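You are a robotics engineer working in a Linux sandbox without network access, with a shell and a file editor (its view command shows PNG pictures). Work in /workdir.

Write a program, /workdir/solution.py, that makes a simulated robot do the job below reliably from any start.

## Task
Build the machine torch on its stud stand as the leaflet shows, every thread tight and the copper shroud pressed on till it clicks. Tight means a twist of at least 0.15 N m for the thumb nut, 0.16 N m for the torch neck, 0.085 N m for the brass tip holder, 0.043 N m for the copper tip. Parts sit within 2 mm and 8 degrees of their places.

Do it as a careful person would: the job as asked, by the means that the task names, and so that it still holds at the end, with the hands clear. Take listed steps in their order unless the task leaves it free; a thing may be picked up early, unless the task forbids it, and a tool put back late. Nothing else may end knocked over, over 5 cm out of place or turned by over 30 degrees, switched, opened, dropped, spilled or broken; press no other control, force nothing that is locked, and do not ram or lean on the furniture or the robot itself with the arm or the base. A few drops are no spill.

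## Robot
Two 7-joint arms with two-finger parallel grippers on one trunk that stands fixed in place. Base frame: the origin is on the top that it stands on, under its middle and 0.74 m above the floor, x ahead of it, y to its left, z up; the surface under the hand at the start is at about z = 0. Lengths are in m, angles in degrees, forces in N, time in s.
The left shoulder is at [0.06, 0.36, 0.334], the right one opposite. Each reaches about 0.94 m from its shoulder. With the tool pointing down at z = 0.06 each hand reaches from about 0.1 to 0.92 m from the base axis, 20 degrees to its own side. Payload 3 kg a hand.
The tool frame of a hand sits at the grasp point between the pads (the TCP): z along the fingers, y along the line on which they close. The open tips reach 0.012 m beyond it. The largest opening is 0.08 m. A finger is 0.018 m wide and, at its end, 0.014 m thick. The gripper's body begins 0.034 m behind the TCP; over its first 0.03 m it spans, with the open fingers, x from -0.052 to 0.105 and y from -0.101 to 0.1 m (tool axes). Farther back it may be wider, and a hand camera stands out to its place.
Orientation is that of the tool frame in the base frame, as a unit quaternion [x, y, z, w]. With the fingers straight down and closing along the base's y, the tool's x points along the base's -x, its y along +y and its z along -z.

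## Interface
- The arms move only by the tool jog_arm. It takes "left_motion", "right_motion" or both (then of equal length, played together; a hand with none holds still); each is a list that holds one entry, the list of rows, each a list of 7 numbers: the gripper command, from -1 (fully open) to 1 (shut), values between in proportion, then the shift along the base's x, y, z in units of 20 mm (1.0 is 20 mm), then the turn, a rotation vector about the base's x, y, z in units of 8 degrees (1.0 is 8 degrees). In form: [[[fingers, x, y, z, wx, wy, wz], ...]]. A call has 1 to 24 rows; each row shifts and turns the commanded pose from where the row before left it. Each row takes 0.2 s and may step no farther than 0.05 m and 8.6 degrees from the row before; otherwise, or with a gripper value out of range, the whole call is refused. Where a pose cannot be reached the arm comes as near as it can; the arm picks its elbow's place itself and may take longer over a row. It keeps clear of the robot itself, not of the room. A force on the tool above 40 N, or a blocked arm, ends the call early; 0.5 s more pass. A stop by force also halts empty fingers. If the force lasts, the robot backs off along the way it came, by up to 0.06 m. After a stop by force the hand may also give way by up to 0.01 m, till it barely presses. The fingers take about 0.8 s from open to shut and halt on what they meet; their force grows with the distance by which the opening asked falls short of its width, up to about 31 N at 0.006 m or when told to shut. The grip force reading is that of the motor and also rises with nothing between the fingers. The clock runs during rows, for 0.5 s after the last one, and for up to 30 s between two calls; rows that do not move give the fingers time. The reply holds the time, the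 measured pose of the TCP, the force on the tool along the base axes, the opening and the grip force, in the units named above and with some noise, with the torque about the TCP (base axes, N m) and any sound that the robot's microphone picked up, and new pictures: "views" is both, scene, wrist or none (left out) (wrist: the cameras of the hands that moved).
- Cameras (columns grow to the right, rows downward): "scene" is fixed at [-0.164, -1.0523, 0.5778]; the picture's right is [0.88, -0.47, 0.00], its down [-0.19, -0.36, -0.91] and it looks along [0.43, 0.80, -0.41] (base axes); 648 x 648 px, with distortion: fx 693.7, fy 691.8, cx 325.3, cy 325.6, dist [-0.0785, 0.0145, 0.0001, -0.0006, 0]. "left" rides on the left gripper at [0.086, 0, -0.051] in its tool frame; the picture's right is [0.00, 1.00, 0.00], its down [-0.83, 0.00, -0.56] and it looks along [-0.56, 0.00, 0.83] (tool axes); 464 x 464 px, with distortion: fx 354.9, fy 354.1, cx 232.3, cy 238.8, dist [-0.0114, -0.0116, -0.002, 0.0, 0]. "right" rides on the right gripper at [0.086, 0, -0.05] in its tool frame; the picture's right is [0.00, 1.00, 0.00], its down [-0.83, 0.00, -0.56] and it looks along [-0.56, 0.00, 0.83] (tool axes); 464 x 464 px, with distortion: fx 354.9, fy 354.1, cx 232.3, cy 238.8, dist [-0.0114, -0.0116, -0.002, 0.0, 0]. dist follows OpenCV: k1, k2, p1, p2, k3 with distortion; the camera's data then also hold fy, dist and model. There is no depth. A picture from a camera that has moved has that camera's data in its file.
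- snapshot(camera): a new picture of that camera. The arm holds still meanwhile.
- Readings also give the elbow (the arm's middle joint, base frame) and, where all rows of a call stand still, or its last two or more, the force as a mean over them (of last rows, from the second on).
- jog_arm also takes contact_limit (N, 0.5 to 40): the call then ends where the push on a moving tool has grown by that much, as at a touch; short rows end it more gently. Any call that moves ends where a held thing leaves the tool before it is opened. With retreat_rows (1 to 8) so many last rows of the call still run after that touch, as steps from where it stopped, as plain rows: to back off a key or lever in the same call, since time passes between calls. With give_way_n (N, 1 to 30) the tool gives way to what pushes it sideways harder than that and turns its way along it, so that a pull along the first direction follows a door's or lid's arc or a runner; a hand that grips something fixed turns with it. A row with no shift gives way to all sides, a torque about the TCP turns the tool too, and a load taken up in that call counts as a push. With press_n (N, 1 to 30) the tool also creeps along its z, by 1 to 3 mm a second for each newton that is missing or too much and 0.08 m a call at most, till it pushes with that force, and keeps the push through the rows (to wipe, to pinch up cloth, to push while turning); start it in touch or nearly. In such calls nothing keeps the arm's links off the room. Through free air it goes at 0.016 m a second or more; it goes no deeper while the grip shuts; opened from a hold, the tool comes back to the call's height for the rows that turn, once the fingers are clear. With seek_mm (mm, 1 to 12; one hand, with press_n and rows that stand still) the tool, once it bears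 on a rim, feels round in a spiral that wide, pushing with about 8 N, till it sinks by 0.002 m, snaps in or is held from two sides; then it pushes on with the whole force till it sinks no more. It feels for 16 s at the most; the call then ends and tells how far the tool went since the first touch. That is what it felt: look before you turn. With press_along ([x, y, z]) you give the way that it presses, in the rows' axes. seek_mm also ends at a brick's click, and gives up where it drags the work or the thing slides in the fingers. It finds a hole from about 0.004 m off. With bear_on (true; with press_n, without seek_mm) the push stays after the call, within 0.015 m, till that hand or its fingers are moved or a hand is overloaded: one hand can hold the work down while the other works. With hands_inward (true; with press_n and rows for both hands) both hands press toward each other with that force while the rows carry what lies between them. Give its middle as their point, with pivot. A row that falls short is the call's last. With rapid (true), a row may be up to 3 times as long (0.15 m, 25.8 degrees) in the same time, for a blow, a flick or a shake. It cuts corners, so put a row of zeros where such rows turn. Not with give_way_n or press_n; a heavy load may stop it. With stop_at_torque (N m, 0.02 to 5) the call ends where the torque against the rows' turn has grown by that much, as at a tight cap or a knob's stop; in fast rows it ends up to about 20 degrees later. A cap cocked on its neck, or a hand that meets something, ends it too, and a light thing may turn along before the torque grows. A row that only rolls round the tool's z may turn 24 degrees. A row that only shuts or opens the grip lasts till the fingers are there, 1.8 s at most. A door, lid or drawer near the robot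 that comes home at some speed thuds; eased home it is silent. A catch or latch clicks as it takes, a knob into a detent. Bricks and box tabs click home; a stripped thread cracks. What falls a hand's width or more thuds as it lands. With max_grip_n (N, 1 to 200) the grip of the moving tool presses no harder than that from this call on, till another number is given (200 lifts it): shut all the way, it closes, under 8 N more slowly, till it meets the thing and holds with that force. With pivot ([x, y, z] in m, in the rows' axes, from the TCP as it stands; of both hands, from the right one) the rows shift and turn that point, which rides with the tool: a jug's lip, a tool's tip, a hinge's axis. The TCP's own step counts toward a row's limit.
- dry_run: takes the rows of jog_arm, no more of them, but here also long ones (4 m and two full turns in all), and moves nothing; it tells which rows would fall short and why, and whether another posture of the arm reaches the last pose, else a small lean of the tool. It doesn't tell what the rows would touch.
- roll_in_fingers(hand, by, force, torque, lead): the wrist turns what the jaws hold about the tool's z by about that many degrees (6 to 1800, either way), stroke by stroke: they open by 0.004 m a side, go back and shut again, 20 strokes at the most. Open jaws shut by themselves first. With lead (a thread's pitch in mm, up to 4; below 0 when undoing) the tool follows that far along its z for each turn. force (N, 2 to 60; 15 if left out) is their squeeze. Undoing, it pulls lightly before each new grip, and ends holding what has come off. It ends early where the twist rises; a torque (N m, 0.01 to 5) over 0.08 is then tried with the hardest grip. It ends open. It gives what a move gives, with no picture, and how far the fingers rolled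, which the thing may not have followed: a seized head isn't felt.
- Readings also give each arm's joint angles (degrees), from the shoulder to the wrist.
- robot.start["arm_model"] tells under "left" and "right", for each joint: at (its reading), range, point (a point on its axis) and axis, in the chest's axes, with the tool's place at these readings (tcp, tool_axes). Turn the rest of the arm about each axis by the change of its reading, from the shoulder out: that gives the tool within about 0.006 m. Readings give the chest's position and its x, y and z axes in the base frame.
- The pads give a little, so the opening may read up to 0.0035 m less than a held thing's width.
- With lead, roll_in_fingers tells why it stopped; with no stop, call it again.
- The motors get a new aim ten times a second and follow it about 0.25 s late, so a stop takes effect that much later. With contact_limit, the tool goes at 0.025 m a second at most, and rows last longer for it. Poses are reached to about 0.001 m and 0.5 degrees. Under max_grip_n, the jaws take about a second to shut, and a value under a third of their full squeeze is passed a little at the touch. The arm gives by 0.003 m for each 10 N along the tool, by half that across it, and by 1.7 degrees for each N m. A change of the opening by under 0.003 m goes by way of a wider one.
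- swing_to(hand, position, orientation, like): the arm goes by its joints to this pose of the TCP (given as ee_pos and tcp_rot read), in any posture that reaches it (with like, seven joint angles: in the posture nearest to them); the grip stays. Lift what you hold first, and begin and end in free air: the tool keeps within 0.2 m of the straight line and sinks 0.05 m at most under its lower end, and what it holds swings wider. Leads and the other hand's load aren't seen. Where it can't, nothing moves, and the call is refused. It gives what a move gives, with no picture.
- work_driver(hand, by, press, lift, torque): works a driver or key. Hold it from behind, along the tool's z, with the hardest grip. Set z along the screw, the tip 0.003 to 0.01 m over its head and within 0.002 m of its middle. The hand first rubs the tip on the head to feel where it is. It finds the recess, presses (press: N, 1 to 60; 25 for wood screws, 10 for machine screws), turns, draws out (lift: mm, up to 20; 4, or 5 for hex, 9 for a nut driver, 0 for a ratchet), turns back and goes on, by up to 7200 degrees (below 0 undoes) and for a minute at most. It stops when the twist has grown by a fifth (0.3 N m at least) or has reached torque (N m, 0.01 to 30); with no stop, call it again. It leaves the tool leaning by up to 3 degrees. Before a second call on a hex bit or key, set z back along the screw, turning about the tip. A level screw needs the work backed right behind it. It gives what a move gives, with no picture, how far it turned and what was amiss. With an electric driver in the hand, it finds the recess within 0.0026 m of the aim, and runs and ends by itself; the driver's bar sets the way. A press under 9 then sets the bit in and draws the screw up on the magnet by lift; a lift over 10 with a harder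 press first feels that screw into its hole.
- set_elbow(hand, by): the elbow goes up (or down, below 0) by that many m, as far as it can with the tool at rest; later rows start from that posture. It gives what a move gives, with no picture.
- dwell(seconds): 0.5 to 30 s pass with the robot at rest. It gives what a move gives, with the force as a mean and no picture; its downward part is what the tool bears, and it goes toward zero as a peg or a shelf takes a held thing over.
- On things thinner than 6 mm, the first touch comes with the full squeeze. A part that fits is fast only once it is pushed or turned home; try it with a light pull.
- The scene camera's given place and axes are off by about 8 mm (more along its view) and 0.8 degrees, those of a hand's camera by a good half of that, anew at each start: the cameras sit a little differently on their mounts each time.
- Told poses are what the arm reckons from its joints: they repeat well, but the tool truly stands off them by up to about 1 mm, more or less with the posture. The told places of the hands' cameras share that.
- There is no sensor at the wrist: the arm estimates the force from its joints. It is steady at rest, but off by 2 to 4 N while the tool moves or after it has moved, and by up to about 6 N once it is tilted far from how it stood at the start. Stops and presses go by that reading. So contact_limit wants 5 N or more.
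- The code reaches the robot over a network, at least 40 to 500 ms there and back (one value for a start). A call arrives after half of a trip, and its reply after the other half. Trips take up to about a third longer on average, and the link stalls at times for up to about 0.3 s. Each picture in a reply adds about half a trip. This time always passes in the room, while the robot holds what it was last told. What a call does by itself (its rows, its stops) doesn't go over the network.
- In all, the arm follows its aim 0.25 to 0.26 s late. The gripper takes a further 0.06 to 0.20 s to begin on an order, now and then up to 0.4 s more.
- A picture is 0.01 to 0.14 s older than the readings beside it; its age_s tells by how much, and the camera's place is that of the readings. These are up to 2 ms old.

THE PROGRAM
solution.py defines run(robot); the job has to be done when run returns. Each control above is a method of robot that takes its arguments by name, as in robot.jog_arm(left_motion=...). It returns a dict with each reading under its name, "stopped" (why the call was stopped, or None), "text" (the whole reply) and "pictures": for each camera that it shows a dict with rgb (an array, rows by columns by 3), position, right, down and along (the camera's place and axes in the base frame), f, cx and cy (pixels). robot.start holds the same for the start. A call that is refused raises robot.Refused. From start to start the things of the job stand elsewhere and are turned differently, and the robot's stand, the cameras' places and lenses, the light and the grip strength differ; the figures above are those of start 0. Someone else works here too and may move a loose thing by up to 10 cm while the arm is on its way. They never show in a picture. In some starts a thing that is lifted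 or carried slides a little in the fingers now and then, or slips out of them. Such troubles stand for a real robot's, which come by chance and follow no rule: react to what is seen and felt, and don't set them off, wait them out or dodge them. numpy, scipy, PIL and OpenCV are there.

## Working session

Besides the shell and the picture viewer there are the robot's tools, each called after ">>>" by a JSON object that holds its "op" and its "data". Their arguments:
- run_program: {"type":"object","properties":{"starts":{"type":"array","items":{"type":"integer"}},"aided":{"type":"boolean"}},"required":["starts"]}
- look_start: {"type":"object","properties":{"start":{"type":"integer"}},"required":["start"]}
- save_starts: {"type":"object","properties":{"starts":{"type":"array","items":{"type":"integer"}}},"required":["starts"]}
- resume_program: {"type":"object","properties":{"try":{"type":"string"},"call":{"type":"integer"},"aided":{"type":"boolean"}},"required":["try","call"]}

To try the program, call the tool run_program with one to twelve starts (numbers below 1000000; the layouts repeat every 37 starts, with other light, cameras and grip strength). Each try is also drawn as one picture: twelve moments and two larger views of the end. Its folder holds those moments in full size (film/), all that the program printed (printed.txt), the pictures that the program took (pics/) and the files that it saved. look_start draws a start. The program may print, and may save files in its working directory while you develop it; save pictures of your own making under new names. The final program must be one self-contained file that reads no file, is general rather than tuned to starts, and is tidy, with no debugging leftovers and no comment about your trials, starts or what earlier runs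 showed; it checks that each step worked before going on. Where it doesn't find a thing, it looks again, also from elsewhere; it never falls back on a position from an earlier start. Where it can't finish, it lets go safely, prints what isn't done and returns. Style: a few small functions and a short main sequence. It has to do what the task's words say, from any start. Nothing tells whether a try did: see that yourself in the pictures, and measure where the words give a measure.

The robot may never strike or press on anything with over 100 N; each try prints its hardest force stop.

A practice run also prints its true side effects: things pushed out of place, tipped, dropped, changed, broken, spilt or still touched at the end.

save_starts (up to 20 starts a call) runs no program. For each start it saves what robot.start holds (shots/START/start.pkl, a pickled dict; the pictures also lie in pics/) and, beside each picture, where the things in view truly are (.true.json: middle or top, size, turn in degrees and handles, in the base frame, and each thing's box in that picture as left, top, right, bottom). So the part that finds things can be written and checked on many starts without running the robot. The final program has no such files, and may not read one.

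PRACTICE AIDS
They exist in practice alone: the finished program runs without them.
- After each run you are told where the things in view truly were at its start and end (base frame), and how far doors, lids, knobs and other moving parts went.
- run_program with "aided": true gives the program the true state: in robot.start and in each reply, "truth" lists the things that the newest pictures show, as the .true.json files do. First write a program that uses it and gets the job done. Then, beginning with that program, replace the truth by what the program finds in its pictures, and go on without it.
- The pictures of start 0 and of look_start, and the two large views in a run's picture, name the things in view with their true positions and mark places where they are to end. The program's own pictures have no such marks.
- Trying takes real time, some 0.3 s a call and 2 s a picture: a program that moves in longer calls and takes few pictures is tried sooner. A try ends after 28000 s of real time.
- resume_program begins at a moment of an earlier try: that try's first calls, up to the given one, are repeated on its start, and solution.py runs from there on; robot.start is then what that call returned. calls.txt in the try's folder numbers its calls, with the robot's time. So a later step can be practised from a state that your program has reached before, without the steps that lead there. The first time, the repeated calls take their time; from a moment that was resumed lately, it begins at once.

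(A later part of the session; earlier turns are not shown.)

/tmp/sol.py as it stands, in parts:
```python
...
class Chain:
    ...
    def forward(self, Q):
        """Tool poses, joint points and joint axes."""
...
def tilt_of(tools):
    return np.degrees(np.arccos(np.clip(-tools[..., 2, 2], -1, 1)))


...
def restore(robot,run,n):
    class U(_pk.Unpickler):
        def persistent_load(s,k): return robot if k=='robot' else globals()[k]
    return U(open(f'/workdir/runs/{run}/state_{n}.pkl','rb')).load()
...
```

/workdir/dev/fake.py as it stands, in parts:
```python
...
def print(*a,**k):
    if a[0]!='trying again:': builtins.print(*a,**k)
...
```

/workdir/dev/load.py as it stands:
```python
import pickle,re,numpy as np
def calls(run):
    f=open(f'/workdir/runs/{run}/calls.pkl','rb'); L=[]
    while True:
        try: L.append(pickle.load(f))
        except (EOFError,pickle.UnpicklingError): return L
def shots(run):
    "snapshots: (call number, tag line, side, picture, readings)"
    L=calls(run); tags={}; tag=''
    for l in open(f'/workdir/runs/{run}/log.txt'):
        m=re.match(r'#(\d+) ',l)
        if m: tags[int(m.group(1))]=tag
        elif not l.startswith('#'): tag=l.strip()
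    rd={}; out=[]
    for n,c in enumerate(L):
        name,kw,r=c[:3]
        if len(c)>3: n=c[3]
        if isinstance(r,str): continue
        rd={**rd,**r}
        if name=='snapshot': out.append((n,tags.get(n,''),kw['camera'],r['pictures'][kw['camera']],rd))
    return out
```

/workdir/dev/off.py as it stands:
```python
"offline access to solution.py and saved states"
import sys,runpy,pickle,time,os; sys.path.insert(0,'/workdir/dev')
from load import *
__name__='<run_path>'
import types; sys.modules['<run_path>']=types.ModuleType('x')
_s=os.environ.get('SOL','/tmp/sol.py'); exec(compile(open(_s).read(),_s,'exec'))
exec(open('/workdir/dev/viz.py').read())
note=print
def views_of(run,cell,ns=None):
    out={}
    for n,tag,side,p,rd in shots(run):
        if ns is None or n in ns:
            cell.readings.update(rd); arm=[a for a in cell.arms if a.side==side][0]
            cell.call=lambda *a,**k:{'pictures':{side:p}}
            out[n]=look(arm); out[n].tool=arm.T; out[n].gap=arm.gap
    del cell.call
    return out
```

```bash
cd /workdir; cat > /tmp/r3.py <<'EOF'
exec(open('/workdir/dev/off.py').read())
np.set_printoptions(precision=0,suppress=True,linewidth=220)
R=pickle.load(open('/tmp/refus.pkl','rb'))
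cell=restore(None,'028_start39',792)[0]
out=[]
for r in R:
    if r['force']>5:
        arm=cell.arms[r['side']=='right']
        T=arm.chain.forward(np.linspace(r['q'],r['goal'],21))[0]
        up=T[:,2,:3]
        a0=np.degrees(np.arccos(np.clip(up@up[0],-1,1))); a1=np.degrees(np.arccos(np.clip(up@up[-1],-1,1)))
        tilt=tilt_of(T)
        out.append((a0[-1],a0.max(),np.minimum(a0,a1).max(),(a0+a1-a0[-1]).max(),tilt[0],tilt.max(),tilt[-1],r))
out.sort(key=lambda o:-o[0])
for o in out:
    r=o[-1]
    if r['ref'] or o[0]>18: print('REF' if r['ref'] else '   ',r['run'][4:],r['n'],np.array(o[:-1]),r['q'],r['goal'])
EOF
python3 /tmp/r3.py | cut -c1-170
```

```text
    start24 388 [105. 105.  53.   1.  66. 138. 138.] [  16.    9.    1.  150.   50.   79. -117.] [  26.   23.    2.  135.  102.  137. -188.]
    start43 446 [85. 85. 42.  0. 10. 95. 95.] [ 44.  27.   2. 117.   2.  46.  14.] [  4.  25.   1. 131.  65. 106.  28.]
    start44 1739 [80. 80. 40.  0. 90. 90. 90.] [ 28.  23.  -2. 123.  61. 109.  29.] [ 28.  23.  -2. 123.  61. 109. 109.]
    start44 1787 [80. 80. 40.  0. 86. 86. 85.] [ 24.  20.   3. 124.  59. 105. 110.] [ 22.  20.   4. 124.  59. 104.  31.]
    start44 709 [80. 80. 41.  3. 80. 80.  1.] [ 44. -26.  14.  88. -27.  43. -80.] [ 50. -38. -10. 136.  -6.  81. -47.]
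    start44 1785 [80. 80. 40.  0. 86. 86. 85.] [ 22.  20.   4. 124.  59. 104.  31.] [ 22.  20.   4. 124.  59. 104. 111.]
    start44 1741 [79. 79. 40.  0. 90. 90. 90.] [ 28.  22.  -3. 123.  62. 109. 109.] [ 28.  23.  -2. 123.  61. 109.  29.]
    start44 1843 [79. 79. 40.  0. 80. 80. 80.] [ 44.  46.   3.  75.  22. 136.  22.] [ 44.  46.   3.  75.  22. 136. 102.]
    start44 1762 [79. 79. 39.  0. 86. 86. 86.] [ 26.  20.   1. 124.  60. 105.  30.] [ 26.  20.   1. 124.  60. 105. 110.]
    start42 1165 [79. 79. 40.  2. 43. 81. 81.] [  43.   30.    2.  113.  -12.   79. -105.] [  52.   55.    0.   64.   12.  141. -169.]
    start42 1167 [78. 78. 39.  0. 80. 80. 80.] [  50.   55.    5.   64.   10.  140. -167.] [ 50.  55.   5.  64.  10. 140. -87.]
    start43 394 [78. 78. 40.  5. 28. 76. 76.] [ 39.  14.   4. 136.  26.  51. -38.] [  22.   15.    1.  131.   73.   84. -127.]
    start43 1391 [78. 78. 39.  0. 80. 80. 80.] [ 36.  30.  -1. 104.  54. 110.  36.] [ 36.  30.  -1. 104.  54. 110. -44.]
    start43 1393 [78. 78. 39.  0. 80. 80. 80.] [ 35.  29.   1. 104.  53. 109. -43.] [ 36.  30.  -1. 104.  54. 110.  36.]
    start53 266 [78. 78. 40.  5. 33. 71. 71.] [ 48.  10.   2. 137.  35.  55. -35.] [  24.   14.    1.  131.   69.   81. -134.]
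    start42 1169 [78. 78. 39.  0. 80. 80. 80.] [ 51.  54.   2.  64.  11. 140. -89.] [  50.   55.    5.   64.   10.  140. -167.]
    start42 853 [78. 78. 39.  3. 47. 71. 71.] [ 44.  34.  21. 104.  -8.  92. -84.] [ 53.  43.   0.  78.  10. 129.   9.]
    start70 340 [78. 78. 38.  1. 10. 88. 88.] [  37.    8.    4.  149.   12.   32. -148.] [   3.   20.   -1.  135.   62.  100. -170.]
    start44 1845 [77. 77. 39.  0. 80. 80. 80.] [ 44.  46.   3.  75.  22. 136. 101.] [ 44.  46.   3.  75.  22. 136.  22.]
    start45 705 [77. 77. 39.  4. 84. 84. 27.] [  21.   18.    2.  132.   78.   89. -131.] [ 44.  19.  -9. 137.  40.  45. -57.]
    start43 1388 [75. 75. 37.  2. 44. 80. 80.] [ 40.  26.   4. 111.  30.  78. -48.] [ 34.  24.  -1. 106.  53. 113.  38.]
REF start70 498 [ 75.  75.  39.   4.  69. 144. 144.] [ 34. -10. -13. 110.  29. 143. -79.] [ 29.  34.   1. 128.  97. 145. -91.]
    start42 858 [75. 75. 38.  1. 71. 71. 70.] [ 52.  46.   1.  78.   9. 125.  88.] [ 53.  46.   1.  78.   9. 125.   8.]
    start42 856 [74. 74. 37.  1. 70. 70. 70.] [ 53.  46.   1.  78.   9. 125.   8.] [ 53.  46.   1.  78.   9. 125.  88.]
REF start45 735 [73. 73. 35.  1. 53. 90. 90.] [ 43.  18.  28. 127. -50.  82. -96.] [ 53.  34.  43. 129. -99. 111. -26.]
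    start43 415 [72. 72. 36.  4. 76. 76. 28.] [  20.   15.    4.  131.   73.   84. -127.] [ 33.  19.   2. 132.  30.  49. -50.]
    start44 1840 [72. 72. 36.  2. 47. 80. 80.] [ 35.  31.  27. 102.   7.  93. -49.] [ 45.  41.   0.  72.  27. 144.  25.]
REF start70 497 [ 69.  69.  35.   1.  69. 130. 130.] [ 45.  -8. -12. 129.  32. 120. -81.] [ 23.  33.   1. 136.  81. 132. -62.]
REF start70 496 [ 69.  69.  34.   0.  69. 130. 130.] [ 52.   6.  -7. 136.  39. 100. -87.] [ 23.  33.   1. 136.  81. 132. -62.]
    start70 495 [69. 69. 35.  2.  0. 69. 69.] [  71.  -23.   -6.  135.   -3.   67. -111.] [ 47.   5.  -3. 136.  39.  99. -87.]
    start44 1733 [68. 68. 38. 11.  0. 68. 68.] [ -55.   40.  125.  148.  -36.   63. -174.] [-21.  31.  94. 127.   7. 115. -94.]
    start44 1734 [ 67.  67.  34.   0.  69. 112. 112.] [-20.  31.  93. 127.   7. 116. -94.] [ 13.  22.  62. 107.  50. 168. -13.]
    start24 387 [66. 66. 35.  9.  0. 66. 66.] [ 10.  -5.  -6. 164.  -1.  21. -47.] [  18.    9.   -2.  150.   50.   79. -118.]
    start39 286 [ 66.  66.  33.   0.  50. 104. 104.] [ 18.   9.  18. 151.  49.  60. -80.] [  -5.   15.   43.  151.   97.   92. -127.]
    start44 708 [63. 63. 32.  1. 29. 80. 80.] [ 18.  11.  57.  95. -37.  66. -92.] [ 44. -26.  14.  88. -27.  43. -80.]
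    start39 506 [ 63.  63.  30.   0.  55. 106. 106.] [ -17.  -16.  -12.  139. -108.  -16. -116.] [  12.  -44.  -30.  122.  -77.  -17. -112.]
    start45 696 [63. 63. 30.  2. 35. 84. 84.] [ 12.  21.  24. 128.  25.  56. -73.] [  21.    7.    1.  133.   78.   92. -122.]
    start45 777 [61. 61. 29.  0.  0. 61. 61.] [ 15. -41.  37. 142.  24.  75.  38.] [  7.  -9.  16. 152.  54.  83.  16.]
    start39 508 [57. 57. 28.  1. 65. 65. 10.] [  17.  -40.  -17.  135.  -47.   24. -102.] [ 22. -35.  -4. 149. -14.  65. -96.]
REF start45 740 [56. 56. 29.  3. 56. 56.  1.] [  64.   -9.   -4.  151. -108.   33. -127.] [  87.   15.  -32.  154. -150.  -16. -153.]
REF start24 260 [56. 56. 28.  0. 10. 46. 46.] [  -6.    6.  -35.  157. -155.  -27.   21.] [  30.    4.  -19.  160. -157.   30.    8.]
    start45 734 [53. 53. 28.  6.  0. 53. 53.] [  33.    2.   12.  124.   -0.   54. -164.] [ 43.  18.  28. 127. -50.  82. -95.]
    start44 1808 [53. 53. 27.  2. 88. 88. 35.] [  5.  -7.  -2. 115.  62. 141.  57.] [ 16. -17.  42. 116.  12. 112.  -3.]
    start44 526 [52. 52. 25.  1. 36. 79. 79.] [  35.    4.    5.  151.   32.   55. -133.] [   6.    8.    1.  139.   64.   93. -162.]
    start44 1839 [51. 51. 28.  6. 10. 48. 48.] [  26.   21.   52.  132.  -13.   43. -124.] [ 36.  31.  26. 102.   7.  93. -49.]
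    start39 507 [ 51.  51.  25.   1. 107. 107.  65.] [  13.  -44.  -31.  121.  -80.  -16. -109.] [  17.  -40.  -18.  135.  -47.   24. -103.]
    start70 502 [ 50.  50.  26.   3. 107. 156. 156.] [  9.   6.  -5.  93. 140. 170.   1.] [ 25.  19.  -6. 129. 133. 161. -63.]
REF start39 501 [50. 50. 27.  6. 10. 60. 60.] [ -46.   12.    7.  156. -142.  -13. -117.] [ -13.  -17.  -13.  135. -109.   -9.  -98.]
    start39 287 [ 50.  50.  25.   2. 105. 153. 153.] [  -4.   15.   42.  150.   97.   93. -127.] [ -26.   21.   66.  150.  145.  125. -174.]
REF start39 493 [50. 50. 27.  7. 10. 60. 60.] [ -46.   12.    8.  156. -142.  -13. -117.] [ -13.  -17.  -13.  135. -108.   -8.  -91.]
    start39 285 [50. 50. 26.  2.  0. 50. 50.] [ 35.   2.  -2. 151.   1.  27. -33.] [ 15.   9.  21. 151.  49.  59. -80.]
    start24 263 [ 50.  50.  24.   0.  74. 121. 121.] [  6.  13.  -8. 153.  16.  88.  12.] [ 14.  15.  -2. 151.  74. 126.   9.]
    start42 852 [49. 49. 26.  5. 20. 47. 47.] [  35.   24.   42.  129.  -26.   56. -177.] [ 44.  34.  21. 103.  -8.  92. -84.]
    start43 1387 [48. 48. 26.  6. 10. 44. 44.] [  48.   28.    7.  115.    8.   43. -134.] [ 41.  26.   3. 111.  30.  78. -48.]
    start44 1735 [ 48.  48.  23.   0. 111. 112. 105.] [ 12.  23.  63. 107.  50. 168. -13.] [ 13.  10.  24. 109.  56. 156.  22.]
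    start42 1135 [47. 47. 25.  6. 10. 45. 45.] [  25.    2.    2.  164.   20.   22. -153.] [ 30.  19.   1. 131.  30.  69. -62.]
    start70 499 [ 46.  46.  23.   0.  69. 107. 107.] [ 28.   2. -20.  76.  33. 170. -77.] [ 29.  18.  -9. 102.  65. 157. -84.]
    start39 505 [46. 46. 24.  2. 10. 54. 54.] [ -46.   12.    7.  156. -142.  -13. -117.] [ -17.  -16.  -11.  139. -109.  -15. -115.]
    start45 739 [45. 45. 23.  1. 79. 79. 56.] [  43.  -32.   24.  149.  -67.   83. -101.] [  65.   -9.   -4.  151. -109.   33. -127.]
    start45 780 [45. 45. 23.  0. 90. 90. 90.] [ -3.  23.  -4. 163.  84.  91.  -6.] [ -3.  23.  -4. 163.  84.  91.  39.]
    start42 1137 [45. 45. 24.  5. 45. 45.  2.] [ 29.  19.   2. 131.  30.  69. -62.] [  31.   -5.    0.  147.    2.   39. -121.]
    start42 1164 [45. 45. 25.  6. 10. 43. 43.] [ 37.   5.  -1. 162. -33.  18. -43.] [  45.   30.   -1.  113.  -10.   79. -106.]
REF start39 503 [45. 45. 24.  4. 10. 54. 54.] [ -46.   12.    7.  156. -142.  -13. -117.] [ -16.  -14.  -12.  137. -109.  -13. -100.]
REF start70 501 [ 45.  45.  22.   2. 107. 149. 149.] [ 21.  10. -12.  99.  89. 169. -54.] [ 31.  20.  -9. 132. 107. 161. -91.]
    start40 588 [44. 44. 22.  1. 25. 25. 20.] [  38.   34.   39.  124.  -57.   55. -195.] [  53.    2.    8.  153.   -6.    5. -174.]
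    start44 356 [42. 42. 26. 11. 12. 41. 41.] [ 46.  -5.  12. 161. -19.  14. -45.] [ 62.   9.  -2. 149.  44.  55.  24.]
REF start44 474 [42. 42. 26. 11. 25. 30. 24.] [ -17.   -2.    5.  148. -131.  -22.  110.] [ -7.   2.   2. 153. -65.   2. -35.]
REF start45 737 [41. 41. 20.  0. 79. 90. 90.] [ 47.  18.  33. 131. -72.  98. -68.] [  57.   46.   38.  124. -103.  114.  -20.]
    start44 1699 [38. 38. 20.  3. 17. 34. 34.] [ 36.  20.  44. 124. -13.  59.  40.] [  6.  24.  84. 105.   3.  93. -17.]
REF start70 500 [ 38.  38.  19.   2. 107. 144. 144.] [ 28.  18.  -9. 102.  65. 157. -84.] [ 29.  34.   1. 128.  97. 145. -91.]
    start24 262 [38. 38. 19.  0. 42. 74. 74.] [  5.  11. -20. 155. -40.  50.  15.] [  9.  13. -10. 153.  17.  88.  12.]
    start45 742 [38. 38. 18.  0. 37. 37.  1.] [  69.  -12.  -17.  157. -119.    5. -158.] [  87.   15.  -32.  154. -150.  -16. -153.]
    start45 736 [37. 37. 18.  1. 53. 78. 78.] [  38.  -11.   26.  138.  -42.   83. -115.] [ 48.  17.  32. 131. -72.  98. -68.]
REF start44 478 [37. 37. 22.  8. 25. 30. 24.] [ -17.   -2.    5.  148. -131.  -22.  110.] [-32.   3.  25. 153. -67.   1. -19.]
    start44 525 [36. 36. 18.  1.  0. 36. 36.] [  66.   -1.    8.  164.    1.   17. -103.] [  36.    4.    5.  151.   32.   55. -133.]
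    start44 1700 [35. 35. 19.  3. 34. 34. 27.] [  6.  23.  83. 105.   4.  93. -18.] [-23.  37. 107. 120. -16.  94. -96.]
    start45 706 [34. 34. 21.  9. 27. 27. 20.] [ 42.  18.  -7. 137.  39.  45. -57.] [ 68.  19. -20. 142.   2.   1.  17.]
    start53 265 [34. 34. 20.  8.  0. 34. 34.] [ 73.   8.   1. 142.  -0.  30.  63.] [ 48.  11.   1. 137.  35.  56. -36.]
    start44 1736 [ 33.  33.  16.   0. 104. 104.  90.] [ 13.  10.  24. 108.  56. 156.  22.] [ 14.  -3. -14. 111.  62. 145.  58.]
    start45 695 [33. 33. 19.  5. 20. 36. 36.] [  4.  34.  46. 122. -26.  20. -24.] [ 12.  21.  23. 128.  26.  56. -73.]
    start43 393 [33. 33. 21.  9. 10. 28. 28.] [ 59.  14.   3. 140. -20.  18.  50.] [ 40.  15.   2. 136.  27.  51. -39.]
    start45 778 [32. 32. 16.  2. 62. 90. 90.] [  7.  -8.  16. 152.  54.  83.  15.] [  0.  24.  -6. 163.  84.  92.  -6.]
    start43 416 [31. 31. 19.  7. 28. 28. 10.] [ 31.  20.   4. 132.  30.  49. -50.] [ 45.  24.   1. 133. -12.  14.  27.]
REF start44 442 [31. 31. 18.  5. 10. 27. 27.] [ -21.   -3.   -7.  155. -159.  -28.   81.] [   3.   -1.   -4.  153. -107.   -5.   -8.]
    start44 1522 [30. 30. 16.  3. 30. 30.  1.] [ 67. -16.   7. 164. -12.  60.  -2.] [ 45.  -1.  27. 171.   3.   9. -50.]
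REF start44 441 [30. 30. 17.  4. 10. 27. 27.] [ -21.   -3.   -7.  155. -159.  -28.   82.] [   3.   -1.   -5.  153. -105.   -5.   -4.]
    start44 1521 [30. 30. 15.  1.  0. 30. 30.] [ 61.  10.   5. 160.  -5.  11.  29.] [ 68. -16.   5. 164. -13.  60.  -2.]
REF start44 472 [29. 29. 16.  3. 25. 31. 30.] [ -17.   -2.    5.  148. -131.  -22.  110.] [-10.   0.   3. 151. -83.  -6.  20.]
    start39 311 [29. 29. 16.  3. 29. 29.  0.] [  34.  -18.   -2.  136.   33.   63. -175.] [  46.  -10.    0.  166.    0.   24. -104.]
    start24 260 [29. 29. 14.  0. 10. 23. 23.] [  -6.    6.  -35.  157. -155.  -27.   21.] [ -1.   9. -27. 156. -98.  11.  18.]
    start44 1809 [29. 29. 15.  1. 36. 36. 21.] [ 17. -16.  41. 116.  12. 112.  -2.] [ 18.  -3.  48. 129.   1.  74. -65.]
REF start44 480 [29. 29. 16.  3. 25. 31. 30.] [ -17.   -2.    5.  148. -131.  -22.  110.] [  5.   1. -11. 151. -79.  -6.  16.]
    start70 503 [ 29.  29.  21.  13. 155. 165. 141.] [-37.  36.  61. 125.  99. 136. -80.] [  41.   31.   -6.  164.  125.  153. -128.]
    start44 707 [29. 29. 15.  3.  0. 29. 29.] [  -9.   49.  100.  102.  -48.   90. -103.] [ 17.  12.  57.  95. -38.  67. -91.]
REF start44 452 [26. 26. 15.  4. 10. 23. 23.] [ -22.   -2.   -8.  155. -159.  -28.   80.] [ -13.    1.   -5.  155. -109.  -10.  -12.]
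    start40 593 [25. 25. 13.  1. 20. 20. 20.] [ 52.  10.   5. 152. -24.  -1. -80.] [  55.    9.    2.  152.  -21.   -1. -162.]
    start43 476 [25. 25. 13.  1. 20. 20. 20.] [ 42.  -2.   2. 152.  13.  49.  99.] [ 46.  -2.  -2. 152.  13.  48.  19.]
    start44 1698 [25. 25. 14.  3. 11. 17. 17.] [ 68.  16.   3. 143. -29.  25.  97.] [ 37.  20.  43. 124. -13.  59.  40.]
REF start24 258 [25. 25. 14.  4. 10. 16. 16.] [ -13.   14.  -32.  159. -139.  -22.    2.] [ -1.   9.   7. 154. -69.   6. -75.]
    start40 591 [25. 25. 13.  1. 20. 20. 20.] [  55.    9.    2.  152.  -21.   -1. -162.] [ 55.   9.   2. 152. -21.  -1. -82.]
REF start44 461 [25. 25. 14.  2. 26. 32. 31.] [ -17.   -3.    5.  148. -132.  -22.  110.] [ -9.   0.   2. 151. -79.  -7.  26.]
    start43 474 [25. 25. 13.  1. 20. 20. 20.] [ 46.  -2.  -2. 152.  13.  48.  19.] [ 46.  -2.  -2. 152.  13.  48.  99.]
    start70 238 [25. 25. 13.  1. 20. 20. 19.] [  50.   10.    6.  134.   -3.   55. -181.] [  50.   10.    6.  134.   -3.   55. -101.]
REF start24 258 [25. 25. 12.  1. 10. 16. 16.] [ -13.   14.  -32.  159. -139.  -22.    2.] [ 11.  10. -22. 155. -91.  -3. -51.]
REF start44 460 [24. 24. 13.  2. 26. 31. 30.] [ -17.   -3.    5.  148. -131.  -22.  109.] [ -9.   0.   2. 152. -78.  -7.  26.]
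    start44 1810 [24. 24. 13.  2. 21. 21.  4.] [ 22.  -2.  44. 129.   1.  74. -65.] [  19.   11.   55.  142.  -10.   35. -128.]
REF start44 462 [23. 23. 13.  4. 25. 30. 25.] [ -17.   -2.    5.  148. -131.  -22.  110.] [ -6.   2.   2. 155. -66.  -5.  12.]
REF start44 466 [23. 23. 13.  3. 25. 28. 24.] [ -17.   -2.    5.  148. -131.  -22.  110.] [-32.   3.  25. 155. -80.  -4.  22.]
    start24 261 [23. 23. 12.  0. 23. 42. 42.] [  0.   8. -28. 156. -98.  11.  18.] [  4.  11. -19. 154. -41.  50.  15.]
REF start44 468 [23. 23. 13.  3. 25. 27. 24.] [ -17.   -2.    5.  148. -131.  -22.  110.] [-35.   4.  27. 154. -83.  -4.  24.]
REF start44 440 [23. 23. 13.  2. 10. 14. 14.] [ -48.    9.   -2.  165. -129.  -13.   28.] [-15.   7.  -1. 159. -85.   4. -40.]
REF start44 454 [23. 23. 13.  3. 10. 23. 23.] [ -22.   -2.   -8.  155. -159.  -28.   80.] [ -13.    1.   -5.  156. -101.  -10.    0.]
    start45 741 [22. 22. 11.  1. 56. 56. 37.] [  59.  -40.  -10.  161.  -83.   28. -168.] [  73.  -12.  -21.  157. -117.    6. -161.]
REF start43 592 [21. 21. 11.  1.  0. 21. 21.] [ -62.   13.   52.  151.  153.  -23. -129.] [-23.   6.  35. 153. 102.  -5. -83.]
    start42 116 [21. 21. 11.  1.  6. 20. 20.] [ 54.  10.   3. 134.   9.  38. -21.] [ 65.  22.  10. 149. -11. -10.  -5.]
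    start44 1701 [21. 21. 12.  4. 28. 28. 10.] [-22.  38. 107. 120. -16.  94. -95.] [ -51.   51.  131.  135.  -35.   95. -174.]
REF start44 450 [21. 21. 11.  2. 10. 26. 26.] [ -22.   -2.   -8.  155. -159.  -28.   80.] [-11.   0.  -6. 157. -92. -13.  13.]
    start24 413 [20. 20. 10.  0. 23. 23.  6.] [  45.  -21.   14.  158.   13.   20. -147.] [  57.    5.    4.  150.  -11.   21. -139.]
    start53 292 [19. 19. 10.  1. 15. 15. 15.] [ 44.  -5.   6. 156. -14.  41. -29.] [ 44.  -5.   6. 156. -14.  41.  51.]
    start53 290 [19. 24. 16. 16. 29. 29. 15.] [ 40. -12.   2. 147.  44.  36.  56.] [ 49.  -5.   1. 156. -15.  41. -28.]
    start53 294 [19. 19. 10.  1. 15. 15. 15.] [ 38.  -5.  12. 156. -13.  41.  50.] [ 44.  -5.   6. 156. -14.  41. -29.]
    start24 412 [18. 18.  9.  0. 40. 40. 22.] [  31.  -47.   27.  166.   39.   21. -156.] [  44.  -21.   16.  158.   14.   21. -147.]
REF start44 459 [16. 16.  8.  0. 25. 25. 10.] [ -19.    3.    6.  153. -103.  -16.   80.] [  4.   8. -12. 164. -53.  -3.  46.]
REF start44 482 [15. 15.  9.  3. 25. 30. 26.] [ -17.   -2.    5.  148. -131.  -22.  110.] [ -7.   1.   2. 156. -66.  -6. 101.]
REF start24 258 [13. 13.  7.  2. 10. 16. 16.] [ -13.   14.  -32.  159. -139.  -22.    2.] [ 20.   7. -13. 158. -74.  -2.  19.]
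REF start24 258 [13. 13.  7.  3. 10. 16. 16.] [ -13.   14.  -32.  159. -139.  -22.    2.] [ 20.   7. -13. 157. -76.  -1.  29.]
REF start44 490 [12. 12.  7.  2. 25. 28. 24.] [ -17.   -2.    5.  148. -131.  -22.  110.] [-34.   3.  25. 155. -80.  -4.  51.]
REF start44 488 [11. 11.  7.  2. 25. 28. 24.] [ -17.   -2.    5.  148. -131.  -22.  110.] [-30.   2.  22. 156. -77.  -5.  49.]
REF start24 258 [11. 11.  6.  3. 10. 17. 17.] [ -13.   14.  -32.  159. -139.  -22.    2.] [ -5.   7.  11. 157. -76.  -1.  29.]
REF start44 457 [10. 10.  5.  0. 20. 20. 10.] [ -21.    3.    2.  159. -106.  -15.   63.] [  4.   8. -12. 164. -53.  -3.  46.]
```

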